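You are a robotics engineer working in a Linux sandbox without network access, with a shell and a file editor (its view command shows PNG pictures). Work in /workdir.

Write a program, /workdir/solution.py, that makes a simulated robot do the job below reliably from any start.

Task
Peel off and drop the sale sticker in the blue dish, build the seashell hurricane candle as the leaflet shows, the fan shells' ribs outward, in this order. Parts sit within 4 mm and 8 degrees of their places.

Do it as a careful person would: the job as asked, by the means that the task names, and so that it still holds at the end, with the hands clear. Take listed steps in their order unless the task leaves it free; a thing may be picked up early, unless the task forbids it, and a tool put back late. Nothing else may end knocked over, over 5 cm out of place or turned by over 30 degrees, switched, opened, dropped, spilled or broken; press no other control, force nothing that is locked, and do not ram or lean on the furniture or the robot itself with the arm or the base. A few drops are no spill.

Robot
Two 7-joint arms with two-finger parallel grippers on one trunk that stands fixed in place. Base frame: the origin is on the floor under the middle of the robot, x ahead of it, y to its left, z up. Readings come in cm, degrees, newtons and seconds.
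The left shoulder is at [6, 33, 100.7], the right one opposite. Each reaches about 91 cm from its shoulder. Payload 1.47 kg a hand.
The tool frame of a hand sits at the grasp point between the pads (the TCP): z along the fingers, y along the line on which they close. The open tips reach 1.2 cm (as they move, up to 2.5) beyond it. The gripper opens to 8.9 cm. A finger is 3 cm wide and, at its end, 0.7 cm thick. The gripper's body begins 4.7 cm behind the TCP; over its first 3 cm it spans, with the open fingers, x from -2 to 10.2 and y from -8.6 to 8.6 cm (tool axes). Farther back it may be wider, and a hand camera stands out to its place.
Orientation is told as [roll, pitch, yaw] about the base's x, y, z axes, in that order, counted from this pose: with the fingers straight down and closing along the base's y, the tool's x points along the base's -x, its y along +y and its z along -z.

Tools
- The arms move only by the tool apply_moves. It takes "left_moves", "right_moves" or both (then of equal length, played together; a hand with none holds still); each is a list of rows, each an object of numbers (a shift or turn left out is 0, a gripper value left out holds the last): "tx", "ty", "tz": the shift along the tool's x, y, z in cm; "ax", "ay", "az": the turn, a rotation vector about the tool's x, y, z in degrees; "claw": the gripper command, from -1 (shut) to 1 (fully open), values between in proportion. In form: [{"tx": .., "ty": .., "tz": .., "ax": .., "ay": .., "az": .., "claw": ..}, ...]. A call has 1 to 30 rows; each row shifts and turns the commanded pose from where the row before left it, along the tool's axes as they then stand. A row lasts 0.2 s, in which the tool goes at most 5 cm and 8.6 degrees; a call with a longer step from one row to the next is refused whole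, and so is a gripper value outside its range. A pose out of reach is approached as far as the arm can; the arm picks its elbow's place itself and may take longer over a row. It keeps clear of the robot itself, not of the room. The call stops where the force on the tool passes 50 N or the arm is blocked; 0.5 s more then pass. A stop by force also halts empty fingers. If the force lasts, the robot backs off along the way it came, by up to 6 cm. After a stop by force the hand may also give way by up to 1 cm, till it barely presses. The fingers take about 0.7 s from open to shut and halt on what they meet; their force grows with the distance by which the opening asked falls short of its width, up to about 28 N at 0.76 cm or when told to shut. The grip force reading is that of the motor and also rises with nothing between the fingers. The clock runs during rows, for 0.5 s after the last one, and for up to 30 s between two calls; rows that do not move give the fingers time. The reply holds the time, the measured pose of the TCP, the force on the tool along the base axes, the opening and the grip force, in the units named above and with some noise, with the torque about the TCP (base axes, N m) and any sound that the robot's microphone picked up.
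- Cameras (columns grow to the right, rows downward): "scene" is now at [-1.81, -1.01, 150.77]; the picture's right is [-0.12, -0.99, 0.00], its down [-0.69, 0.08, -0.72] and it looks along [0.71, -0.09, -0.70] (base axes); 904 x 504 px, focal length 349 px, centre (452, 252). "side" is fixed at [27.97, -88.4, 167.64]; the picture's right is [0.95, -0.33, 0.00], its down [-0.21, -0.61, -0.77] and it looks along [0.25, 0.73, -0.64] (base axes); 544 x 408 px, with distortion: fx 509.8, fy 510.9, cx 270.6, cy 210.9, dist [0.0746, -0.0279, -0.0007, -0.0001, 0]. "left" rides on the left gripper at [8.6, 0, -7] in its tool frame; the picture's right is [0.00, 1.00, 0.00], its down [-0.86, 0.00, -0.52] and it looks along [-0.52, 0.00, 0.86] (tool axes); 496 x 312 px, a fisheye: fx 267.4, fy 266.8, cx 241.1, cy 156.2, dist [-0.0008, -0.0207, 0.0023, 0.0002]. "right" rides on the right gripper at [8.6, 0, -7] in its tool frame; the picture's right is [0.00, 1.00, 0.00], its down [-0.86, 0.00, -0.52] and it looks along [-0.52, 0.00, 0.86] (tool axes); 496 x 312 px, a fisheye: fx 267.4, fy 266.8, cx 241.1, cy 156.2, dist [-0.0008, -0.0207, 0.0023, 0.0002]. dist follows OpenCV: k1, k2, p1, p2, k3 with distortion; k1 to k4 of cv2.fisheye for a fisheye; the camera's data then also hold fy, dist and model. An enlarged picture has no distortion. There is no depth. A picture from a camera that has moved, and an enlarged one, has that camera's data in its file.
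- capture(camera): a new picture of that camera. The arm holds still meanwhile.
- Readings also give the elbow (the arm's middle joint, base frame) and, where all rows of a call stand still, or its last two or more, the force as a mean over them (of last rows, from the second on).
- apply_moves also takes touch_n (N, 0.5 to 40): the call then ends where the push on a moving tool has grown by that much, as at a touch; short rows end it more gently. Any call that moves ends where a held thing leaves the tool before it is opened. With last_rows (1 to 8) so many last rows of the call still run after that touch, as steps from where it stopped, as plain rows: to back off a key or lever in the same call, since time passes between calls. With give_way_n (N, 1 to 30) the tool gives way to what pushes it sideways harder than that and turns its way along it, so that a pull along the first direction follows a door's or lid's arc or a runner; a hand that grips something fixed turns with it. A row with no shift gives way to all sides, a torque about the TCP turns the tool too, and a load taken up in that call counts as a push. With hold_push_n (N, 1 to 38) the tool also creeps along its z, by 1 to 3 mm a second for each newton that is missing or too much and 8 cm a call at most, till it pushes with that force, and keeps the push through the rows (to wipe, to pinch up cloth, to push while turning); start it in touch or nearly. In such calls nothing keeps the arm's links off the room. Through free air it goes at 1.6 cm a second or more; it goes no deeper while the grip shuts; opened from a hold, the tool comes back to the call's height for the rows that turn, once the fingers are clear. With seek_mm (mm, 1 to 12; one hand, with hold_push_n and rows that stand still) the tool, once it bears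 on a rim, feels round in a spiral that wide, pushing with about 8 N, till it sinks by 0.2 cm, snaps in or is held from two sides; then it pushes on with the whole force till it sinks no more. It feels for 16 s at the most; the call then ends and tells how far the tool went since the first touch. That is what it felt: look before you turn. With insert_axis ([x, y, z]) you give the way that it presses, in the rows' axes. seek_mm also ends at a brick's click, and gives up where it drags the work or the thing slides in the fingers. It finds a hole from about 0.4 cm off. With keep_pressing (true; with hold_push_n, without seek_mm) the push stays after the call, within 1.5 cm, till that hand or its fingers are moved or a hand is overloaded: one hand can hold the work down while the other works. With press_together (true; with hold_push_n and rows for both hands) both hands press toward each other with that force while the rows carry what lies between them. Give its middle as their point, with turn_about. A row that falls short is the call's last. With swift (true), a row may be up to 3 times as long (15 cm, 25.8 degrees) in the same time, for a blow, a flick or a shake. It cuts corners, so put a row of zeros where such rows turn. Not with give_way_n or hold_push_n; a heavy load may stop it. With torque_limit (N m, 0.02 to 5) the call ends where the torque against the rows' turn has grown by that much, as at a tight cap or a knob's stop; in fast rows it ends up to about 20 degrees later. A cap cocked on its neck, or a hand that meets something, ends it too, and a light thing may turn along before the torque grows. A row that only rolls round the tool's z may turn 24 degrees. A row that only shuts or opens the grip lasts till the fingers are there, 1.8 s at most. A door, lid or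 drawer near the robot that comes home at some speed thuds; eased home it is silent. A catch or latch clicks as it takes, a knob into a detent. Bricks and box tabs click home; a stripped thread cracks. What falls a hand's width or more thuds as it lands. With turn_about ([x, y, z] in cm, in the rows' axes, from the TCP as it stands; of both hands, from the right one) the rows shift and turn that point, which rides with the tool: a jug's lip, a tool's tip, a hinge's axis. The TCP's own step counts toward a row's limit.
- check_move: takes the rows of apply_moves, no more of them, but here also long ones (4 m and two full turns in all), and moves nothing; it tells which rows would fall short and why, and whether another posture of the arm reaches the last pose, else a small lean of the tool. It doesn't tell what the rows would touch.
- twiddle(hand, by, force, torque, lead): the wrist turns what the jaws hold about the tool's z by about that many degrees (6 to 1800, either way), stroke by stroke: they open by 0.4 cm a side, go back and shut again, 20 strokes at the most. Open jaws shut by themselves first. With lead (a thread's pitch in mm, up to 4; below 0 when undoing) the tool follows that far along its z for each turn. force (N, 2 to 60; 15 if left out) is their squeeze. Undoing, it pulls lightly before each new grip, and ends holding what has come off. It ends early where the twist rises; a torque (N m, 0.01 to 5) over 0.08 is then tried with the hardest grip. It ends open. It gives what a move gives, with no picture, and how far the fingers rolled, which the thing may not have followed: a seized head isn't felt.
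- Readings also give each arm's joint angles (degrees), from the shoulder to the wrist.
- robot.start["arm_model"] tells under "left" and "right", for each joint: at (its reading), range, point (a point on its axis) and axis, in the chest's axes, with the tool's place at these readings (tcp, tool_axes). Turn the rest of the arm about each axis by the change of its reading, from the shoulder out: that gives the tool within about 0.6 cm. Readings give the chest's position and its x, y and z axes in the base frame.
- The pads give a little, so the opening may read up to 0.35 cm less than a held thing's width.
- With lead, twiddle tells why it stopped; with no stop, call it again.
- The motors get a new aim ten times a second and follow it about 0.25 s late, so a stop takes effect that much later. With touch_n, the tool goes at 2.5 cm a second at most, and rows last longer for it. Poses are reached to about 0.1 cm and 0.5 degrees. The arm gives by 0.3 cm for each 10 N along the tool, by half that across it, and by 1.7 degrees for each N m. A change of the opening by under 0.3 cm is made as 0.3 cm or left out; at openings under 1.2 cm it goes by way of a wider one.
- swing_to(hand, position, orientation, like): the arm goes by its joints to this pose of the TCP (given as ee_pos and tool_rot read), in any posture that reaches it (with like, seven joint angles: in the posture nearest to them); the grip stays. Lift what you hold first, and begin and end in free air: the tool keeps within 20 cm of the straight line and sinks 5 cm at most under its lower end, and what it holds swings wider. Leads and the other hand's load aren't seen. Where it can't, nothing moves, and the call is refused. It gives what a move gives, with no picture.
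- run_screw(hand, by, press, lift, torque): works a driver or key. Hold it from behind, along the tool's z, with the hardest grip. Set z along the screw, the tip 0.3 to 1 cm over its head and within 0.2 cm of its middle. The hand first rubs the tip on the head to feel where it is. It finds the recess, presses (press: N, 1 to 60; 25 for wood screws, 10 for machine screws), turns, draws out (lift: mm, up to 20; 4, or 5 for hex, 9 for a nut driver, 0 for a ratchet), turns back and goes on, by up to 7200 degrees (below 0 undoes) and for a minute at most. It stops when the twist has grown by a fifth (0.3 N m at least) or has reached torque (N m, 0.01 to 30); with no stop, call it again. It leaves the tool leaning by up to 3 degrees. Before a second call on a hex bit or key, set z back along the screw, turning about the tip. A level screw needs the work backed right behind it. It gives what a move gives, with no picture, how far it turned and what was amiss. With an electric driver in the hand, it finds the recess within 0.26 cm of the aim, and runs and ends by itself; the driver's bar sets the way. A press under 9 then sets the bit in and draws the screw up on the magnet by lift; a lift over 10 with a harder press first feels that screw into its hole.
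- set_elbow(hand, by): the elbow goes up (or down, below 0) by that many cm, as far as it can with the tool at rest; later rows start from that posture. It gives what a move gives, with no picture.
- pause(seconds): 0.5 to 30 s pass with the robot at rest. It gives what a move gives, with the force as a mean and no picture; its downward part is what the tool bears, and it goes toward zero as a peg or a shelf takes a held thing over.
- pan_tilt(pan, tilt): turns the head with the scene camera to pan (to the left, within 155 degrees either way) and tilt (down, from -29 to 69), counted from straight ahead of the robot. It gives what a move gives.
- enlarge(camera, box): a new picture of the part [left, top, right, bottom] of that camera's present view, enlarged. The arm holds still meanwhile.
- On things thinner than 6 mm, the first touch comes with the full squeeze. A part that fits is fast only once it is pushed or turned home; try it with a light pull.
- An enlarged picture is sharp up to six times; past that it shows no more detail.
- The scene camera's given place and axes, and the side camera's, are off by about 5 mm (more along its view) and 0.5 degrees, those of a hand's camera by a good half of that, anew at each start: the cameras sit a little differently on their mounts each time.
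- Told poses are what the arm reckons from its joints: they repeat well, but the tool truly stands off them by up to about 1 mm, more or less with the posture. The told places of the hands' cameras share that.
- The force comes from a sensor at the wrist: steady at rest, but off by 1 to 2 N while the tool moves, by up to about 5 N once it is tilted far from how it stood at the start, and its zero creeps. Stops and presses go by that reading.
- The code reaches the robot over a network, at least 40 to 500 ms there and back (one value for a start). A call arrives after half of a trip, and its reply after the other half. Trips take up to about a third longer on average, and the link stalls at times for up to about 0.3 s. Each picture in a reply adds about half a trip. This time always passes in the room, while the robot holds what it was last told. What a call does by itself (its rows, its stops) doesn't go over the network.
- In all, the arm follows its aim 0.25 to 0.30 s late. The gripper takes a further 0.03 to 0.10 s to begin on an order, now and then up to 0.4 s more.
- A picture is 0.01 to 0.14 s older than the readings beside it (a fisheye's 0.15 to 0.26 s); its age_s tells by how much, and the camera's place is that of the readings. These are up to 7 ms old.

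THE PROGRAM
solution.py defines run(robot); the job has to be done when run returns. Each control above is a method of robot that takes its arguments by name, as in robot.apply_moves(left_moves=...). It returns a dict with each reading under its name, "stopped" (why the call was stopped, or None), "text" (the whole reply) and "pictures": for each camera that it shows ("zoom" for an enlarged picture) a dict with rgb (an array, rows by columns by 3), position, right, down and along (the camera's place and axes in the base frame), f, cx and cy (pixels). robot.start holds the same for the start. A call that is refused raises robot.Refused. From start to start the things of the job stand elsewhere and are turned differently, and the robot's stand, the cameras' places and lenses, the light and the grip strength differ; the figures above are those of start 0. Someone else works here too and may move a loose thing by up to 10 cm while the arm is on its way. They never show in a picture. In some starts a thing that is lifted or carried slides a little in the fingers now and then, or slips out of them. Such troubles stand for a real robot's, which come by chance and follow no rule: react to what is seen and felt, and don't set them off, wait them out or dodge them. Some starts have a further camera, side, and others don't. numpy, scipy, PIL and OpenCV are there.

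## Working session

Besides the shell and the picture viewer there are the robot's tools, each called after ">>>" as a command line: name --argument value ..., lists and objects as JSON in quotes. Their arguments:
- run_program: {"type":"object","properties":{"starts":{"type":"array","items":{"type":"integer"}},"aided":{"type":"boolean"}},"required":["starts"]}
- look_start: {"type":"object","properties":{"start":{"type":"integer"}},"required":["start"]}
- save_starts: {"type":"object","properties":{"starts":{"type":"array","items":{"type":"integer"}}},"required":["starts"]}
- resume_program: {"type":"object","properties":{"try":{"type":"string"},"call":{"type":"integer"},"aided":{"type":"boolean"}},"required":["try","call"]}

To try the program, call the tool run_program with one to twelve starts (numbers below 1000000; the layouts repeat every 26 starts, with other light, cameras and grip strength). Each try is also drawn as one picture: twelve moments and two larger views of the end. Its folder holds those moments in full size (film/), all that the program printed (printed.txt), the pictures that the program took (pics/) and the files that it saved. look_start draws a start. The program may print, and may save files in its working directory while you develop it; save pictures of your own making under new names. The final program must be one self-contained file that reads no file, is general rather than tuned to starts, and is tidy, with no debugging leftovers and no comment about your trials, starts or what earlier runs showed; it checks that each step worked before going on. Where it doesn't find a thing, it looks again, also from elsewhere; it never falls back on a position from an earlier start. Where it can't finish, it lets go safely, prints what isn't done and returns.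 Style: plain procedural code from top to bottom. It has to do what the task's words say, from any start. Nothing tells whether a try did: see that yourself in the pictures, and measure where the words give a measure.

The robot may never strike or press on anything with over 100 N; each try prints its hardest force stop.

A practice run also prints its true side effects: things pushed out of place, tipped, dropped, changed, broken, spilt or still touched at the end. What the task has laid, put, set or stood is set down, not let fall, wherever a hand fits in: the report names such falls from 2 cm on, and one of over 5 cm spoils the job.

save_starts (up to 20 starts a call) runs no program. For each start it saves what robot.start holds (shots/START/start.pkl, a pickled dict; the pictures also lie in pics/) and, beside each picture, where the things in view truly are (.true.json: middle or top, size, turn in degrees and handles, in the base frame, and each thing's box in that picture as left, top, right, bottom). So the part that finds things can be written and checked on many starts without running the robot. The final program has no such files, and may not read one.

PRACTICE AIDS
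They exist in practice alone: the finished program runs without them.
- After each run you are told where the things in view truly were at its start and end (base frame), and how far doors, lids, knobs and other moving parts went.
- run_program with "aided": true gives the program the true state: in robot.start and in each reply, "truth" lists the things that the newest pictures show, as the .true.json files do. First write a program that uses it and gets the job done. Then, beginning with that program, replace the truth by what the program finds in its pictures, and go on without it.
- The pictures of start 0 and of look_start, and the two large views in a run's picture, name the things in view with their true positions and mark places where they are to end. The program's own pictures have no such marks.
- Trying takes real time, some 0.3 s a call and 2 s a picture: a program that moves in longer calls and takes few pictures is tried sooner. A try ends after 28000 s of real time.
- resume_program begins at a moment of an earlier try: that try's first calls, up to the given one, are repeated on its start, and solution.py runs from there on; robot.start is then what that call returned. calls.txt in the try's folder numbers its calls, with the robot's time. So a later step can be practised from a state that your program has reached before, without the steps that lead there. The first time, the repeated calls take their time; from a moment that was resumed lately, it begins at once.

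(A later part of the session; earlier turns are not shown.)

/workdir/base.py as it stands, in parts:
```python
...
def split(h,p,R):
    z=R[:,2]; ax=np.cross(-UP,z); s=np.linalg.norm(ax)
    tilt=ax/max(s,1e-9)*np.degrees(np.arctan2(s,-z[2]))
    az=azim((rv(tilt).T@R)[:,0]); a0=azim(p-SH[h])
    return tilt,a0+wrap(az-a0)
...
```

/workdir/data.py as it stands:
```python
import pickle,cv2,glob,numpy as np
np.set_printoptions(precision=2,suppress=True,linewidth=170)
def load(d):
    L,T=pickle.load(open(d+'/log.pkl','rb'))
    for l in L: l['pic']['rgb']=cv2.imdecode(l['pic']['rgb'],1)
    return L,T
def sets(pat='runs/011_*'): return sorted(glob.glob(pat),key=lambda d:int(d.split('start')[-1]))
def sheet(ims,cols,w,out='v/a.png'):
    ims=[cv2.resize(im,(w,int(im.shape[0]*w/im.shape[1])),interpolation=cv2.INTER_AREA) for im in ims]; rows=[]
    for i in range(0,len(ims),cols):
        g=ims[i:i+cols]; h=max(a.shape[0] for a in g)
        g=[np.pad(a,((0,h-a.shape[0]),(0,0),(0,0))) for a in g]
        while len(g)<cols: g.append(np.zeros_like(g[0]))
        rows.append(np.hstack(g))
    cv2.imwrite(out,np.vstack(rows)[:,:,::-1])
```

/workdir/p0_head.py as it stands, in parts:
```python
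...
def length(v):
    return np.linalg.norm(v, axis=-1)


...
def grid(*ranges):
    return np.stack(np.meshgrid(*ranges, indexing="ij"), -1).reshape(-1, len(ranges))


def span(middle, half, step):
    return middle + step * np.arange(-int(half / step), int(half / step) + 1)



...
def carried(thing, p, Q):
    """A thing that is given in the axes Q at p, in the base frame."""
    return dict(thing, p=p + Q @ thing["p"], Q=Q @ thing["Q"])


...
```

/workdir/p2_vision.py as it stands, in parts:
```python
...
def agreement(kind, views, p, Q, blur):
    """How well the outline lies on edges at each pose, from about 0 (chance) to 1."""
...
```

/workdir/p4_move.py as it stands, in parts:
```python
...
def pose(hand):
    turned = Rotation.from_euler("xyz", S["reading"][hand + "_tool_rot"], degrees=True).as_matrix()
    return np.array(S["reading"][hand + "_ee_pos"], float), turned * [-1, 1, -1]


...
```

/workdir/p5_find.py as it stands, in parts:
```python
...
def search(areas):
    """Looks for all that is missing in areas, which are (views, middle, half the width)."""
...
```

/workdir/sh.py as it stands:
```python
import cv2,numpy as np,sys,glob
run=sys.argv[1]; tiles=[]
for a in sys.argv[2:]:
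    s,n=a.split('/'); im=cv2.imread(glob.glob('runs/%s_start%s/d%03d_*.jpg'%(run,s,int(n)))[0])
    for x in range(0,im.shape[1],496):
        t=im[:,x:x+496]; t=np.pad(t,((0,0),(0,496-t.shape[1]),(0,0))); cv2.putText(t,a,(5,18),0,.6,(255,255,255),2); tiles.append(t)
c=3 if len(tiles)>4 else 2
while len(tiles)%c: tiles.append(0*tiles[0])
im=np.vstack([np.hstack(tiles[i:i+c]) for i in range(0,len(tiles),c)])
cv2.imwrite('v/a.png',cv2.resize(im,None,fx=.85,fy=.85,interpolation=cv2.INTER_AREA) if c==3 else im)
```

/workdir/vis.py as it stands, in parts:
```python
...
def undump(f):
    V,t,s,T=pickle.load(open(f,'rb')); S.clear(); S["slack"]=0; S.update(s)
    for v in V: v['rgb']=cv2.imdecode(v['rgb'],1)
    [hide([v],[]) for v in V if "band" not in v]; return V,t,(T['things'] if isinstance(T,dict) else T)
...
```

```bash
cd /workdir && sed -n '/PICK call.* fan 3/,+14p' runs/022_start36/log.txt | cut -c1-170; sed -n '/370 PICK/,+9p' runs/021_start8/log.txt | cut -c1-170; python - <<'E'
exec(open('vis.py').read())
V,t,T=undump('runs/022_start36/d036_held.pkl')
print([x for x in T if 'fan' in x['name']][:4])
E
python sh.py 022 36/34 36/35 36/36
```

```text
 370 PICK call 200 right fan  [56.3  1.5 94.8] tilt 0 -> 1 side 270 (0, 3.1, 0, 1.0, 0) cost -0.1
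 377   sight fan 0.68 0.68 moved 0.11 err[ 0.1  -0.08  0.  ] t0/0 yaw3 #27
 381   sight fan 0.48 0.48 moved 0.03 err[ 0.08 -0.08  0.  ] t0/0 yaw-1 #28
 383   jaws right 0 -> 0.8  F [0.1, -0.5, -0.2]
 394   held 0.55 before err[0.05 0.17 0.11] t0/5 yaw-4 after err[-0.16  0.2   0.09] t1/5 yaw-4 #29
 399   held 0.64 before err[-0.16  0.14  0.05] t0/4 yaw-4 after err[-0.27  0.15  0.03] t2/4 yaw-5 #30
 405   lower  False high 1.07 z98.96 F[-0.2  0.5  0.1] z98.94 F[-0.4  0.7  0.1]
 406   is_down False high 1.07 err[-0.28 -0.1  -0.13] t0/5 yaw-5 #31
 413   lower [0.12 0.   0.  ] False high 1.12 z99.01 F[-0.8  0.8  0. ] z99.01 F[-0.4  0.4 -0.1]
 419   lower [-0.12  0.    0.  ] False high 1.00 z98.92 F[-0.3  0.6  0.1] z98.89 F[-0.   0.3  0. ]
[{'name': 'pink fan shell', 'centre': [59.2, -0.6, 97.7], 'size': [3.7, 1.0, 4.4], 'yaw': -1.0, 'tilt': 4, 'foot_top_z': [95.4, 99.9]}, {'name': 'pink fan shell', 'centre': [54.4, 3.9, 95.6], 'size': [3.7, 1.0, 4.4], 'yaw': -90.0, 'tilt': 0, 'foot_top_z': [93.4, 97.8]}, {'name': 'pink fan shell', 'centre': [63.9, 3.8, 95.6], 'size': [3.7, 1.0, 4.4], 'yaw': 89.0, 'tilt': 0, 'foot_top_z': [93.4, 97.8]}, {'name': 'pink fan shell', 'centre': [59.2, 8.6, 95.6], 'size': [3.7, 1.0, 4.4], 'yaw': 179.0, 'tilt': 0, 'foot_top_z': [93.4, 97.8]}]
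```

View /workdir/v/a.png

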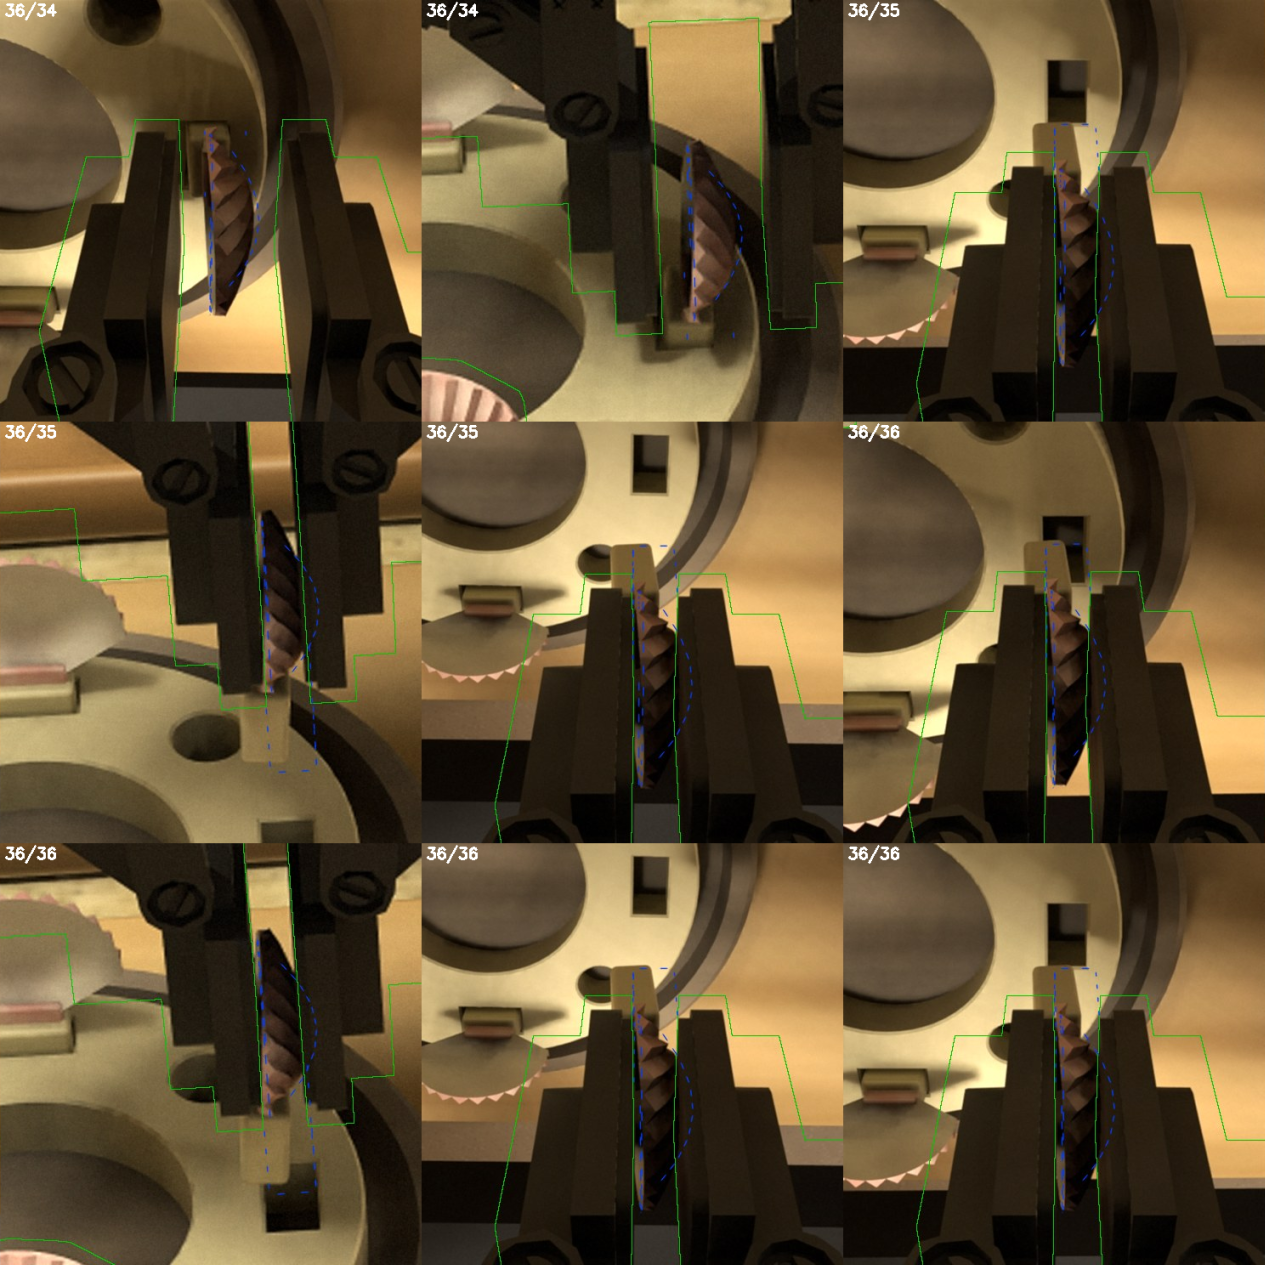

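```bash
cd /workdir && sed -n '/^ 4[12][0-9] PICK/,+8p' runs/022_start36/log.txt | cut -c1-170
```

```text
 416 PICK call 252 left fan  [59.1 -1.  96.1] tilt 2 -> 3 side 90 (0, 3.1, 0, 1.0, 0) cost 0.6
 421   sight fan 0.67 0.67 moved 0.06 err[ 0.03 -0.04  0.08] t2/7 yaw0 #33
 427   sight fan 0.58 0.58 moved 0.09 err[-0.04 -0.09  0.08] t2/7 yaw-0 #34
 429   jaws left 0 -> 0.82  F [-0.4, 0.7, 0.3]
 441   held 0.26 before err[ 0.01 -0.03 -0.  ] t0/5 yaw0 after err[ 0.    0.15 -0.03] t0/5 yaw0 #35
 448   held 0.35 before err[-0.09  0.08  0.01] t0/4 yaw0 after err[-0.12  0.09 -0.  ] t0/4 yaw1 #36
 456   lower  False high 1.27 z99.30 F[ 0.1 -0.3  0.3] z99.30 F[0.1 0.  0.3]
 457   is_down False high 1.27 err[-0.06 -0.17  0.07] t0/5 yaw0 #37
 466   lower [0.12 0.   0.  ] False high 1.15 z99.17 F[0.9 0.3 0.1] z99.17 F[ 0.6 -0.3  0.5]
```

```bash
cd /workdir && cat > t26.py <<'E'
exec(open('vis.py').read())
rows=[]
for f in sorted(glob.glob('runs/02[12]_start*/d*_held.pkl')):
    V,(h,load),T=pickle.load(open(f,'rb'))[0],pickle.load(open(f,'rb'))[1],None
    if load['kind']!='fan' or len(V)>3: continue
    V,(h,load),T=undump(f)
    if sum(v['camera']==h for v in V)!=2: continue
    p,R=pose(h); th=carried(load,p,R)
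    out=th['Q'][:,0]; sgn=np.sign(out@R[:,1])
    Vb=[dict(v,band=(0,th['p'][2]+1.5)) for v in V]
    g=grid(span(0,.6,.02),span(0,.3,.06),span(0,.3,.1))
    P=th['p']+g@th['Q'].T
    sc=agreement('fan',Vb,P,np.tile(th['Q'],(len(g),1,1)),.04)
    k=sc.argmax(); far=abs(g[:,0]-g[k,0])>.15
    c=th['p']+2.2*th['Q'][:,2]; b=min([x for x in T if 'fan shell' in x['name']],key=lambda x:length(c-x['centre']))
    rows.append((sgn*((P[k]-p)@R)[1],b['tilt'],sc[k],sc[far].max(),g[k,1],g[k,2],sgn*((np.array(b['centre'])-p)@R)[1],sgn,np.degrees(np.arcsin(th['Q'][:,2]@R[:,1]))*sgn,f[5:22]))
for r in sorted(rows): print('foot %.2f tilt %d score %.2f/%.2f inplane %.2f dz %.1f truthc %.2f sgn %d lean0 %.1f %s'%r)
E
python t26.py
```

```text
foot -0.41 tilt 5 score 0.51/0.26 inplane 0.12 dz 0.2 truthc -0.14 sgn 1 lean0 -0.0 022_start36/d035_
foot -0.37 tilt 5 score 0.50/0.27 inplane 0.12 dz 0.2 truthc -0.15 sgn 1 lean0 -0.0 022_start30/d031_
foot -0.36 tilt 5 score 0.54/0.36 inplane 0.06 dz 0.2 truthc -0.13 sgn 1 lean0 -1.0 022_start36/d044_
foot -0.34 tilt 4 score 0.57/0.36 inplane 0.18 dz 0.2 truthc -0.14 sgn 1 lean0 0.1 022_start36/d040_
foot -0.33 tilt 3 score 0.68/0.35 inplane -0.12 dz 0.2 truthc -0.15 sgn -1 lean0 0.0 021_start13/d016_
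foot -0.31 tilt 1 score 0.65/0.24 inplane 0.00 dz 0.2 truthc -0.15 sgn 1 lean0 0.0 022_start50/d021_
foot -0.31 tilt 2 score 0.57/0.23 inplane 0.00 dz 0.2 truthc -0.07 sgn -1 lean0 0.1 021_start22/d031_
foot -0.31 tilt 2 score 0.64/0.30 inplane -0.12 dz 0.2 truthc -0.15 sgn -1 lean0 -0.1 021_start12/d029_
foot -0.29 tilt 2 score 0.53/0.20 inplane 0.00 dz 0.2 truthc -0.12 sgn -1 lean0 -0.1 022_start31/d015_
foot -0.29 tilt 0 score 0.64/0.24 inplane 0.00 dz 0.2 truthc -0.08 sgn 1 lean0 0.0 022_start49/d017_
foot -0.29 tilt 3 score 0.68/0.47 inplane 0.00 dz 0.0 truthc -0.03 sgn 1 lean0 0.1 021_start17/d030_
foot -0.29 tilt 1 score 0.67/0.36 inplane 0.00 dz 0.1 truthc -0.17 sgn -1 lean0 0.1 021_start16/d016_
foot -0.29 tilt 1 score 0.64/0.30 inplane 0.00 dz 0.1 truthc -0.08 sgn -1 lean0 0.1 022_start45/d015_
foot -0.29 tilt 2 score 0.74/0.38 inplane -0.18 dz 0.1 truthc -0.14 sgn 1 lean0 0.3 022_start51/d026_
foot -0.29 tilt 1 score 0.72/0.37 inplane 0.00 dz 0.2 truthc -0.20 sgn -1 lean0 0.2 022_start31/d030_
foot -0.29 tilt 2 score 0.45/0.32 inplane 0.12 dz 0.2 truthc -0.07 sgn 1 lean0 0.4 022_start30/d042_
foot -0.29 tilt 1 score 0.35/0.11 inplane -0.06 dz 0.2 truthc -0.06 sgn -1 lean0 0.0 022_start45/d030_
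foot -0.29 tilt 2 score 0.61/0.19 inplane -0.12 dz 0.2 truthc -0.16 sgn -1 lean0 -0.2 022_start49/d032_
foot -0.29 tilt 1 score 0.61/0.31 inplane 0.12 dz 0.2 truthc -0.14 sgn 1 lean0 -0.0 022_start30/d036_
foot -0.29 tilt 1 score 0.62/0.29 inplane 0.12 dz 0.2 truthc -0.13 sgn 1 lean0 0.2 022_start49/d027_
foot -0.28 tilt 2 score 0.55/0.24 inplane -0.12 dz 0.2 truthc -0.16 sgn -1 lean0 0.0 022_start36/d015_
foot -0.27 tilt 2 score 0.58/0.28 inplane -0.12 dz 0.0 truthc -0.17 sgn 1 lean0 -0.2 022_start30/d025_
foot -0.27 tilt 1 score 0.70/0.27 inplane 0.18 dz 0.2 truthc -0.15 sgn -1 lean0 -0.2 021_start13/d031_
foot -0.27 tilt 1 score 0.67/0.35 inplane -0.06 dz 0.2 truthc -0.07 sgn -1 lean0 -0.3 022_start50/d026_
foot -0.27 tilt 1 score 0.65/0.18 inplane 0.00 dz 0.2 truthc -0.14 sgn 1 lean0 -0.2 021_start8/d045_h
foot -0.27 tilt 1 score 0.77/0.23 inplane 0.00 dz 0.2 truthc -0.11 sgn 1 lean0 -0.2 021_start12/d024_
foot -0.27 tilt 1 score 0.53/0.12 inplane 0.00 dz 0.2 truthc -0.12 sgn -1 lean0 -0.1 022_start28/d042_
foot -0.27 tilt 1 score 0.63/0.34 inplane 0.00 dz 0.1 truthc -0.14 sgn 1 lean0 -0.1 021_start17/d020_
foot -0.27 tilt 1 score 0.62/0.22 inplane 0.06 dz 0.2 truthc -0.18 sgn 1 lean0 -0.1 021_start16/d031_
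foot -0.27 tilt 0 score 0.65/0.18 inplane 0.00 dz 0.2 truthc -0.08 sgn -1 lean0 0.0 021_start22/d021_
foot -0.27 tilt 3 score 0.65/0.16 inplane -0.06 dz 0.2 truthc -0.13 sgn 1 lean0 0.1 022_start51/d031_
foot -0.27 tilt 1 score 0.59/0.16 inplane 0.06 dz 0.2 truthc -0.05 sgn 1 lean0 -0.4 021_start13/d021_
foot -0.27 tilt 0 score 0.60/0.20 inplane 0.00 dz 0.2 truthc -0.09 sgn 1 lean0 0.2 022_start36/d030_
foot -0.27 tilt 0 score 0.62/0.27 inplane 0.00 dz 0.1 truthc -0.08 sgn 1 lean0 0.4 022_start30/d020_
foot -0.27 tilt 0 score 0.57/0.18 inplane -0.06 dz 0.2 truthc -0.10 sgn -1 lean0 -0.0 022_start30/d015_
foot -0.27 tilt 0 score 0.71/0.33 inplane -0.12 dz 0.2 truthc -0.10 sgn -1 lean0 -0.0 022_start27/d025_
foot -0.27 tilt 1 score 0.75/0.42 inplane -0.18 dz 0.2 truthc -0.11 sgn -1 lean0 -0.1 022_start32/d015_
foot -0.27 tilt 0 score 0.66/0.30 inplane -0.06 dz 0.2 truthc -0.16 sgn -1 lean0 0.3 022_start28/d020_
foot -0.27 tilt 1 score 0.63/0.20 inplane -0.12 dz 0.2 truthc -0.19 sgn -1 lean0 -0.3 022_start28/d032_
foot -0.27 tilt 0 score 0.70/0.38 inplane 0.06 dz 0.1 truthc -0.02 sgn 1 lean0 0.1 022_start31/d020_
foot -0.27 tilt 1 score 0.62/0.18 inplane -0.12 dz 0.2 truthc -0.09 sgn -1 lean0 -0.1 022_start45/d020_
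foot -0.27 tilt 0 score 0.68/0.25 inplane -0.06 dz 0.2 truthc -0.15 sgn -1 lean0 0.0 022_start36/d025_
foot -0.26 tilt 1 score 0.71/0.18 inplane 0.30 dz 0.2 truthc -0.09 sgn 1 lean0 0.1 022_start27/d037_
foot -0.26 tilt 1 score 0.74/0.36 inplane 0.18 dz 0.2 truthc -0.15 sgn -1 lean0 -0.1 021_start8/d024_h
foot -0.26 tilt 1 score 0.69/0.16 inplane -0.12 dz 0.1 truthc -0.12 sgn 1 lean0 -0.3 022_start50/d031_
foot -0.25 tilt 1 score 0.72/0.33 inplane -0.12 dz 0.1 truthc -0.19 sgn 1 lean0 -0.2 022_start28/d037_
foot -0.25 tilt 1 score 0.68/0.16 inplane 0.00 dz 0.2 truthc -0.11 sgn -1 lean0 -0.3 022_start51/d021_
foot -0.25 tilt 1 score 0.66/0.33 inplane 0.00 dz 0.2 truthc -0.11 sgn 1 lean0 -0.3 022_start45/d025_
foot -0.25 tilt 0 score 0.70/0.38 inplane 0.00 dz 0.1 truthc -0.14 sgn -1 lean0 -0.1 022_start49/d022_
foot -0.25 tilt 0 score 0.74/0.33 inplane 0.06 dz 0.1 truthc -0.09 sgn -1 lean0 0.0 021_start12/d019_
foot -0.25 tilt 0 score 0.57/0.20 inplane 0.00 dz 0.1 truthc -0.16 sgn 1 lean0 -0.0 022_start33/d015_
foot -0.25 tilt 1 score 0.63/0.17 inplane 0.00 dz 0.1 truthc -0.10 sgn -1 lean0 0.0 021_start17/d025_
foot -0.25 tilt 0 score 0.51/0.20 inplane 0.00 dz 0.2 truthc -0.15 sgn 1 lean0 0.0 022_start50/d016_
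foot -0.25 tilt 1 score 0.61/0.16 inplane -0.06 dz 0.1 truthc -0.04 sgn -1 lean0 0.0 022_start32/d020_
foot -0.25 tilt 1 score 0.57/0.20 inplane 0.00 dz 0.2 truthc -0.09 sgn -1 lean0 0.1 021_start16/d026_
foot -0.25 tilt 0 score 0.57/0.17 inplane 0.00 dz 0.2 truthc -0.05 sgn 1 lean0 0.1 022_start31/d025_
foot -0.25 tilt 1 score 0.58/0.26 inplane 0.12 dz 0.2 truthc -0.12 sgn 1 lean0 -0.4 022_start27/d020_
foot -0.25 tilt 0 score 0.60/0.20 inplane 0.06 dz 0.2 truthc -0.12 sgn 1 lean0 -0.3 021_start13/d026_
foot -0.25 tilt 0 score 0.60/0.32 inplane 0.06 dz 0.2 truthc -0.10 sgn 1 lean0 0.2 022_start36/d020_
foot -0.25 tilt 1 score 0.78/0.35 inplane 0.06 dz 0.1 truthc -0.19 sgn 1 lean0 -0.1 021_start22/d026_
foot -0.25 tilt 1 score 0.51/0.06 inplane 0.06 dz 0.2 truthc -0.11 sgn 1 lean0 -0.3 021_start12/d034_
foot -0.25 tilt 1 score 0.66/0.38 inplane 0.06 dz 0.2 truthc -0.15 sgn 1 lean0 -0.2 022_start32/d030_
foot -0.25 tilt 1 score 0.54/0.12 inplane -0.06 dz 0.2 truthc -0.14 sgn -1 lean0 -0.0 022_start27/d030_
foot -0.25 tilt 1 score 0.73/0.26 inplane 0.06 dz 0.1 truthc -0.13 sgn 1 lean0 0.1 022_start33/d033_
foot -0.25 tilt 2 score 0.67/0.30 inplane -0.12 dz 0.2 truthc -0.10 sgn -1 lean0 -0.3 022_start40/d030_
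foot -0.25 tilt 0 score 0.68/0.41 inplane 0.12 dz 0.1 truthc -0.16 sgn 1 lean0 -0.0 022_start40/d020_
foot -0.25 tilt 0 score 0.66/0.14 inplane 0.12 dz 0.1 truthc -0.16 sgn 1 lean0 0.0 022_start40/d025_
foot -0.23 tilt 0 score 0.60/0.18 inplane 0.06 dz 0.1 truthc -0.11 sgn -1 lean0 -0.2 022_start40/d015_
foot -0.23 tilt 1 score 0.69/0.17 inplane 0.00 dz 0.2 truthc -0.10 sgn -1 lean0 -0.4 022_start33/d025_
foot -0.23 tilt 1 score 0.66/0.37 inplane 0.06 dz 0.2 truthc -0.16 sgn 1 lean0 -0.1 021_start16/d021_
foot -0.23 tilt 0 score 0.59/0.19 inplane 0.00 dz 0.1 truthc -0.15 sgn 1 lean0 0.1 021_start17/d015_
foot -0.23 tilt 0 score 0.71/0.40 inplane 0.06 dz 0.1 truthc -0.13 sgn 1 lean0 0.0 021_start22/d016_
foot -0.23 tilt 1 score 0.71/0.32 inplane 0.06 dz 0.2 truthc -0.12 sgn 1 lean0 -0.0 022_start51/d016_
foot -0.23 tilt 1 score 0.65/0.16 inplane 0.12 dz 0.2 truthc -0.20 sgn 1 lean0 0.0 022_start32/d025_
foot -0.22 tilt 5 score 0.66/0.26 inplane 0.18 dz 0.2 truthc -0.01 sgn -1 lean0 -0.1 021_start8/d029_h
foot -0.22 tilt 1 score 0.60/0.32 inplane -0.24 dz 0.0 truthc -0.12 sgn 1 lean0 -0.0 022_start33/d020_
foot -0.19 tilt 1 score 0.65/0.42 inplane 0.00 dz 0.2 truthc -0.09 sgn -1 lean0 -0.2 021_start8/d040_h
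foot -0.14 tilt 5 score 0.62/0.40 inplane -0.18 dz 0.2 truthc -0.02 sgn -1 lean0 -2.2 021_start8/d034_h
```

```bash
cd /workdir && python - <<'E'
import re,glob
for f in sorted(glob.glob('runs/022_start*/log.txt')):
    L=open(f).read().split('\n'); on=False
    for l in L:
        if 'PICK' in l:
            on=' candle ' in l
            if on: print(f[5:16],l[15:120])
        elif on and ('foot' in l or 'in_seat' in l or 'lower' in l): print('     ',l[5:130])
import numpy as np
offs=[]
for f in glob.glob('runs/02[12]_start*/log.txt'):
    for m in re.finditer(r'in_seat (\d+) True \w+ (\S+) off \[(.*?)\].*t\d+/(\d+)',open(f).read()):
        offs.append((int(m[1]),float(m[2]),np.linalg.norm(np.array(m[3].split(),float)),int(m[4])))
o=np.array(offs)
for a,b in((0,3),(4,7),(8,8),(9,9),(10,10)):
    k=(o[:,0]>=a)&(o[:,0]<=b); print(a,'score min',np.sort(o[k,1])[:4],'off max',np.sort(o[k,2])[-9:].round(2))
E
grep -h STICKER runs/022_start*/log.txt | cut -c1-200
```

```text
022_start27 460 left candle  [43.9 15.9 96. ] tilt 0 -> 9 side 0 (0, 5.6, 0, 0.5, 0) cost 2.3
        lower  True high -0.42
        jaws left 5.9 -> 5.88 foot 94.68 err[ 0.25  0.15 -0.17] t0/1 F [0.2, 0.3, 0.5]
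        in_seat 9 True True 0.72 off [-0.32 -0.19  0.03] tilt 2 seat err[ 0.35  0.07 -0.05] t0/0 #70
022_start28 502 right candle  [44.4  4.5 96. ] tilt 0 -> 9 side 330 (0, 5.6, 0, 0.5, 0) cost 2.2
        lower  True high -0.35
        jaws right 5.9 -> 5.89 foot 94.75 err[ 0.06 -0.11  0.1 ] t0/4 F [-0.5, 0.0, -0.2]
        in_seat 9 True True 0.70 off [ 0.03 -0.31 -0.  ] tilt 3 seat err[ 0.05  0.22 -0.05] t0/0 #74
022_start30 541 right candle  [51.9  8.  96. ] tilt 0 -> 9 side 0 (0, 5.6, 0, 0.5, 0) cost 2.1
        lower  True high -0.25
        jaws right 5.9 -> 5.97 foot 94.85 err[-0.07  0.09  0.  ] t0/1 F [-0.4, -0.2, 0.4]
        in_seat 9 True True 0.74 off [ 0.3  -0.11  0.05] tilt 3 seat err[-0.23  0.04 -0.05] t0/0 #76
022_start31 447 right candle  [44.3  8.9 96. ] tilt 0 -> 9 side 0 (0, 5.6, 0, 0.5, 0) cost 2.2
        lower  True high -0.38
        jaws right 5.9 -> 5.92 foot 94.72 err[-0.04 -0.05 -0.03] t0/4 F [-0.3, -0.2, -0.8]
        in_seat 9 True True 0.66 off [ 0.03 -0.32  0.07] tilt 2 seat err[-0.04  0.27 -0.05] t0/0 #63
022_start32 433 left candle  [46.8 12.9 96. ] tilt 0 -> 9 side 0 (0, 5.6, 0, 0.5, 0) cost 2.2
        lower  True high -0.18
        jaws left 5.9 -> 5.88 foot 94.92 err[ 0.01 -0.17  0.07] t0/4 F [0.2, -0.2, 0.6]
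        in_seat 9 True True 0.71 off [-0.09 -0.09  0.05] tilt 1 seat err[ 0.11 -0.02 -0.05] t0/0 #63
022_start33 472 right candle  [49.5  8.7 96. ] tilt 0 -> 9 side 0 (0, 5.6, 0, 0.5, 0) cost 2.2
022_start33 513 right candle  [54.4  6.2 96. ] tilt 0 -> 9 side 330 (0, 5.6, 0, 0.5, 0) cost 3.2
        lower  True high -0.23
        jaws right 5.9 -> 5.92 foot 94.87 err[-0.02  0.01  0.02] t0/1 F [-0.2, 1.3, -0.5]
        in_seat 9 True True 0.73 off [ 0.27 -0.14 -0.01] tilt 3 seat err[-0.18  0.08 -0.05] t0/0 #72
022_start36 593 left candle  [51.8 18.  96. ] tilt 0 -> 9 side 0 (0, 5.6, 0, 0.5, 0) cost 3.4
        lower  True high -0.33
        jaws left 5.9 -> 5.97 foot 94.77 err[ 0.04 -0.06  0.12] t0/3 F [0.0, -0.4, 0.0]
        in_seat 9 True True 0.71 off [ 0.05 -0.34  0.07] tilt 2 seat err[-0.05  0.3  -0.05] t0/0 #80
022_start40 432 right candle  [51.8 13.  96. ] tilt 0 -> 9 side 15 (0, 5.6, 0, 0.9, 0) cost 3.2
        lower  True high 0.09 z102.04 F[0.4 0.9 0.7]
        jaws right 5.9 -> 5.96 foot 95.19 err[-0.01 -0.1   0.04] t0/4 F [0.6, 0.7, 0.5]
        in_seat 9 True True 0.74 off [ 0.09 -0.27 -0.01] tilt 3 seat err[-0.04  0.21 -0.05] t0/0 #62
022_start45 436 right candle  [45.6  5.6 96. ] tilt 0 -> 9 side 0 (0, 5.6, 0, 0.5, 0) cost 2.2
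        lower  True high -0.28
        jaws right 5.9 -> 5.96 foot 94.82 err[ 0.05 -0.02  0.07] t0/4 F [-0.2, -0.4, -0.3]
        in_seat 9 True True 0.68 off [ 0.19 -0.16 -0.02] tilt 4 seat err[-0.13  0.18 -0.05] t0/0 #64
022_start49 512 left candle  [41.9 12.9 96. ] tilt 0 -> 9 side 0 (0, 5.6, 0, 0.5, 0) cost 2.3
        lower  True high -0.28
        jaws left 5.9 -> 5.88 foot 94.82 err[ 0.12  0.02 -0.03] t0/5 F [0.3, -0.2, 0.3]
        in_seat 9 True True 0.77 off [-0.38 -0.14  0.09] tilt 2 seat err[ 0.32  0.08 -0.05] t0/0 #73
022_start50 435 right candle  [46.8  2.9 96. ] tilt 0 -> 9 side 0 (0, 5.6, 0, 0.5, 0) cost 2.2
        lower  True high -0.31 z102.05 F[1.2 0.4 0.1]
        jaws right 5.9 -> 5.84 foot 94.79 err[0.13 0.05 0.14] t0/4 F [1.1, -0.3, 0.2]
        in_seat 9 True True 0.73 off [-0.02  0.11  0.07] tilt 0 seat err[ 0.02 -0.14 -0.05] t0/0 #63
022_start51 503 right candle  [51.9  3.  96. ] tilt 0 -> 9 side 0 (0, 5.6, 0, 0.5, 0) cost 2.1
        lower  True high -0.37
        jaws right 5.9 -> 5.84 foot 94.73 err[-0.01  0.03  0.08] t0/1 F [0.1, -0.6, 0.3]
        in_seat 9 True True 0.75 off [0.22 0.18 0.1 ] tilt 2 seat err[-0.08 -0.15 -0.05] t0/0 #70
0 score min [0.56 0.6  0.6  0.6 ] off max [0.22 0.22 0.22 0.24 0.28 0.37 0.42 0.42 0.46]
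4 score min [0.4  0.43 0.47 0.48] off max [0.14 0.14 0.14 0.15 0.17 0.18 0.18 0.18 0.19]
8 score min [0.52 0.55 0.61 0.61] off max [0.05 0.07 0.07 0.07 0.08 0.08 0.09 0.1  0.13]
9 score min [0.6  0.66 0.68 0.7 ] off max [0.3  0.3  0.31 0.32 0.33 0.35 0.37 0.37 0.41]
10 score min [0.54 0.57 0.57 0.59] off max [0.12 0.16 0.16 0.17 0.17 0.18 0.2  0.27 0.28]
 183 STICKER in the dish 0.176 [ 42.91  26.98 107.82] [0.3, -0.1, 179.9] [('sale st', [42.6, 26.1, 92.9]), ('blue di', [42.4, 27.0, 93.2])] #14
 172 STICKER in the dish 0.149 [ 47.27  20.02 107.8 ] [0.0, 0.1, 179.8] [('sale st', [47.3, 18.3, 93.5]), ('blue di', [47.2, 19.9, 93.2])] #15
 147 STICKER in the dish 0.135 [ 52.05  22.97 107.87] [0.2, 0.0, -179.7] [('sale st', [52.7, 21.3, 93.6]), ('blue di', [52.1, 23.3, 93.2])] #10
 153 STICKER in the dish 0.181 [ 46.87  20.53 107.78] [0.1, 0.0, 179.9] [('sale st', [47.0, 19.7, 92.9]), ('blue di', [47.2, 20.2, 93.2])] #10
 143 STICKER in the dish 0.137 [ 45.99  28.65 107.8 ] [0.0, 0.1, -179.9] [('sale st', [46.1, 27.0, 93.5]), ('blue di', [45.9, 28.7, 93.2])] #10
 171 STICKER in the dish 0.141 [ 52.97  19.82 107.81] [-0.2, 0.0, 179.9] [('sale st', [52.9, 18.2, 93.5]), ('blue di', [52.8, 19.9, 93.2])] #10
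 164 STICKER in the dish 0.149 [ 52.32  33.86 107.74] [-0.2, -0.1, -180.0] [('sale st', [52.2, 33.0, 92.9]), ('blue di', [52.0, 33.6, 93.2])] #10
 144 STICKER in the dish 0.178 [ 50.99  25.8  107.75] [0.0, 0.2, -179.8] [('sale st', [50.7, 25.0, 92.9]), ('blue di', [50.7, 25.5, 93.2])] #10
 155 STICKER in the dish 0.164 [ 45.64  15.24 107.86] [0.3, 0.0, -180.0] [('sale st', [45.6, 14.3, 92.9]), ('blue di', [45.7, 15.0, 93.2])] #10
 203 STICKER in the dish 0.124 [ 43.45  23.76 107.85] [-0.3, 0.0, -179.9] [('sale st', [43.5, 22.1, 93.5]), ('blue di', [43.4, 23.8, 93.2])] #11
 136 STICKER in the dish 0.137 [ 47.53  19.3  107.84] [-0.1, -0.1, 179.9] [('sale st', [47.4, 17.6, 93.5]), ('blue di', [47.3, 19.3, 93.2])] #10
 206 STICKER in the dish 0.144 [ 51.88  18.81 107.83] [-0.2, -0.1, 179.6] [('sale st', [51.9, 17.2, 93.5]), ('blue di', [51.9, 19.0, 93.2])] #11
```

```bash
cd /workdir && for s in 28 31 32 49; do sed -n '/PICK.*candle/,/in_seat 9/p' runs/022_start$s/log.txt | cut -c1-140; done; python sh.py 022 31/61 31/62 31/63
```

```text
 669 PICK call 502 right candle  [44.4  4.5 96. ] tilt 0 -> 9 side 330 (0, 5.6, 0, 0.5, 0) cost 2.2
 673   sight candle 0.68 0.68 moved 0.06 err[ 0.06 -0.    0.05] t0/0 #70
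 678   sight candle 0.63 0.63 moved 0.03 err[ 0.03 -0.01  0.05] t0/0 #71
 680   jaws right 0 -> 4.35  F [-0.4, -0.1, -0.7]
 686   held 0.46 before err[-0.04  0.01  0.01] t0/0 after err[ 0.05 -0.03 -0.1 ] t2/0 #72
 692   held 0.58 before err[ 0.04 -0.   -0.06] t0/2 after err[ 0.07 -0.01 -0.09] t1/2 #73
 698   lower  True high -0.35
 700   jaws right 5.9 -> 5.89 foot 94.75 err[ 0.06 -0.11  0.1 ] t0/4 F [-0.5, 0.0, -0.2]
 704   in_seat 9 True True 0.70 off [ 0.03 -0.31 -0.  ] tilt 3 seat err[ 0.05  0.22 -0.05] t0/0 #74
 585 PICK call 447 right candle  [44.3  8.9 96. ] tilt 0 -> 9 side 0 (0, 5.6, 0, 0.5, 0) cost 2.2
 591   sight candle 0.66 0.66 moved 0.10 err[ 0.   -0.01  0.05] t0/0 #59
 596   sight candle 0.65 0.65 moved 0.00 err[-0.   -0.01  0.05] t0/0 #60
 598   jaws right 0 -> 4.4  F [-0.5, -0.2, -0.7]
 606   held 0.48 before err[ 0.02 -0.02 -0.01] t0/0 after err[ 0.21 -0.02 -0.21] t7/0 #61
 611   held 0.54 before err[ 0.21 -0.   -0.16] t0/7 after err[0.03 0.02 0.01] t3/7 #62
 618   lower  True high -0.38
 619   jaws right 5.9 -> 5.92 foot 94.72 err[-0.04 -0.05 -0.03] t0/4 F [-0.3, -0.2, -0.8]
 624   in_seat 9 True True 0.66 off [ 0.03 -0.32  0.07] tilt 2 seat err[-0.04  0.27 -0.05] t0/0 #63
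 574 PICK call 433 left candle  [46.8 12.9 96. ] tilt 0 -> 9 side 0 (0, 5.6, 0, 0.5, 0) cost 2.2
 578   sight candle 0.78 0.78 moved 0.01 err[ 0.05 -0.04  0.05] t0/0 #59
 583   sight candle 0.78 0.78 moved 0.01 err[ 0.04 -0.04  0.05] t0/0 #60
 585   jaws left 0 -> 4.45  F [-0.3, -0.2, 0.7]
 593   held 0.46 before err[ 0.04 -0.01  0.01] t0/0 after err[ 0.05 -0.04  0.01] t1/0 #61
 598   held 0.62 before err[ 0.04 -0.05  0.05] t0/0 after err[ 0.16 -0.04 -0.04] t3/0 #62
 606   lower  True high -0.18
 607   jaws left 5.9 -> 5.88 foot 94.92 err[ 0.01 -0.17  0.07] t0/4 F [0.2, -0.2, 0.6]
 611   in_seat 9 True True 0.71 off [-0.09 -0.09  0.05] tilt 1 seat err[ 0.11 -0.02 -0.05] t0/0 #63
 871 PICK call 512 left candle  [41.9 12.9 96. ] tilt 0 -> 9 side 0 (0, 5.6, 0, 0.5, 0) cost 2.3
 876   sight candle 0.69 0.69 moved 0.19 err[-0.03  0.02  0.05] t0/0 #69
 882   sight candle 0.70 0.70 moved 0.03 err[-0.04 -0.    0.05] t0/0 #70
 886   jaws left 0 -> 4.48  F [0.7, -0.5, 0.6]
 897   held 0.63 before err[-0.08 -0.07  0.  ] t0/0 after err[-0.1  -0.08  0.01] t4/0 #71
 905   held 0.71 before err[-0.11 -0.09  0.04] t0/4 after err[-0.11 -0.07  0.04] t0/4 #72
 913   lower  True high -0.28
 914   jaws left 5.9 -> 5.88 foot 94.82 err[ 0.12  0.02 -0.03] t0/5 F [0.3, -0.2, 0.3]
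 920   in_seat 9 True True 0.77 off [-0.38 -0.14  0.09] tilt 2 seat err[ 0.32  0.08 -0.05] t0/0 #73
```

```bash
cd /workdir && python - <<'E'
import re,glob,collections
import numpy as np
R=collections.defaultdict(list)
for f in sorted(glob.glob('runs/0[12][0-9]_start*/log.txt')):
    if int(f[5:8])<18: continue
    kind=None
    for l in open(f):
        if 'PICK' in l:
            m=re.search(r'(left|right) (\w+) .*tilt (\d+)',l); kind=m[2]+('~' if int(m[3])>12 and m[2]!='chimney' else ''); first=True
        elif '  held' in l and kind and first:
            m=re.search(r'held (\S+) before err\[(.*?)\] t(\d+)/(\d+).*after err\[(.*?)\] t(\d+)/',l)
            if m:
                first=False; b=np.array(m[2].split(),float); a=np.array(m[5].split(),float)
                R[kind].append((int(m[3]),int(m[4]),int(m[6]),np.hypot(*b[:2]),np.hypot(*a[:2]),b[2],a[2]))
for k,v in R.items():
    v=np.array(v); print(k,len(v))
    print('  true tilt',' '.join('%d'%abs(x) for x in v[:,1]-v[:,0])); print('  meas tilt',' '.join('%d'%abs(x) for x in v[:,2]-v[:,0]))
    print('  xy before %.2f (max %.2f) after %.2f (max %.2f)'%(v[:,3].mean(),v[:,3].max(),v[:,4].mean(),v[:,4].max()),' z before',np.sort(v[:,5])[[0,1,2,3,-1]],'after',np.sort(v[:,6])[[0,1,-2,-1]])
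E
```

```text
glass 56
  true tilt 0 0 0 0 0 0 0 0 0 0 0 0 0 0 0 0 0 0 0 0 0 0 0 0 0 0 0 0 0 0 0 1 0 0 0 0 0 0 0 1 1 0 0 1 0 0 0 0 0 0 0 0 1 0 0 0
  meas tilt 0 1 1 1 1 0 2 1 2 1 0 0 0 1 0 0 1 1 0 0 0 1 1 1 0 1 0 1 0 0 1 1 1 1 0 0 1 1 0 1 0 2 0 2 0 0 1 1 1 1 1 1 1 1 0 1
  xy before 0.07 (max 0.14) after 0.10 (max 0.25)  z before [-0.09 -0.08 -0.08 -0.08  0.06] after [-0.17 -0.16  0.08  0.09]
fan 122
  true tilt 1 8 3 8 8 1 3 1 2 8 10 10 9 1 2 1 1 1 1 2 1 1 2 1 5 3 1 1 2 1 1 1 1 1 0 2 3 1 1 0 2 2 4 1 2 3 2 0 1 2 1 3 1 0 1 1 1 1 1 0 1 1 3 0 0 1 2 1 5 1 1 1 0 1 1 0 1 1 1 0 0 2 5 1 2 2 0 0 1 1 1 1 1 0 1 1 1 2 0 0 0 5 0 0 0 0 1 1 1 1 0 0 1 2 0 1 0 1 0 1 2 1
  meas tilt 3 3 2 0 1 1 1 3 1 3 2 2 2 1 2 2 1 2 4 1 5 1 2 3 4 4 2 2 3 2 3 1 2 2 1 2 2 2 1 1 0 2 2 1 2 2 1 2 1 4 2 3 1 2 3 0 3 1 3 2 3 2 1 0 2 2 4 1 1 2 2 2 0 1 2 0 2 2 3 1 2 2 4 2 0 2 1 1 2 1 1 1 2 3 2 1 3 2 2 1 2 0 1 1 1 0 1 1 2 3 1 1 2 2 1 2 1 1 0 1 2 2
  xy before 0.14 (max 0.81) after 0.16 (max 0.69)  z before [-0.22 -0.22 -0.08 -0.06  0.14] after [-0.26 -0.24  0.92  0.98]
spiral 97
  true tilt 1 5 0 6 0 1 1 1 0 0 0 0 1 0 0 0 1 0 1 7 1 1 0 1 0 0 1 1 0 0 0 1 0 0 0 0 0 1 0 1 1 0 1 0 0 1 1 0 1 1 0 0 0 1 1 0 0 0 0 2 1 1 0 1 0 0 0 0 0 0 0 1 1 0 1 1 0 3 1 1 5 0 0 1 1 0 0 0 0 0 0 0 1 0 0 0 0
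  meas tilt 2 3 0 3 1 1 1 1 1 1 1 0 1 2 1 1 1 1 1 6 1 1 1 1 2 1 3 2 1 2 0 1 0 1 1 2 1 2 0 1 1 0 1 0 1 1 1 1 1 1 0 1 1 1 1 0 1 1 1 3 2 1 1 0 1 1 1 2 0 1 1 1 1 1 2 1 1 3 0 2 3 0 1 1 1 1 1 0 1 1 1 0 1 1 0 1 1
  xy before 0.08 (max 0.33) after 0.08 (max 0.25)  z before [-0.07 -0.06 -0.06 -0.06  0.13] after [-0.19 -0.1   0.14  0.16]
candle 23
  true tilt 0 0 0 0 0 0 0 0 0 1 0 0 0 0 0 0 0 0 0 0 0 0 0
  meas tilt 1 4 4 1 1 1 1 4 4 3 3 0 2 1 7 1 1 4 4 1 4 4 1
  xy before 0.07 (max 0.15) after 0.11 (max 0.26)  z before [-0.08 -0.06 -0.05 -0.05  0.07] after [-0.22 -0.21  0.05  0.64]
chimney 22
  true tilt 1 0 1 1 0 1 1 1 1 1 1 1 0 1 1 0 0 0 0 1 1 1
  meas tilt 2 1 1 1 1 1 1 0 2 1 1 1 1 1 1 1 0 1 0 1 1 1
  xy before 0.23 (max 0.38) after 0.14 (max 0.30)  z before [-0.5  -0.49 -0.24 -0.22  0.12] after [-0.09 -0.09  0.16  0.19]
spiral~ 20
  true tilt 1 1 1 2 0 3 4 0 4 0 12 0 4 0 4 3 1 2 1 2
  meas tilt 1 4 0 6 2 2 3 0 4 1 11 2 1 1 1 1 1 4 1 6
  xy before 0.13 (max 0.48) after 0.11 (max 0.36)  z before [-0.31 -0.28 -0.21 -0.17  0.09] after [-0.29 -0.23  0.03  0.04]
```

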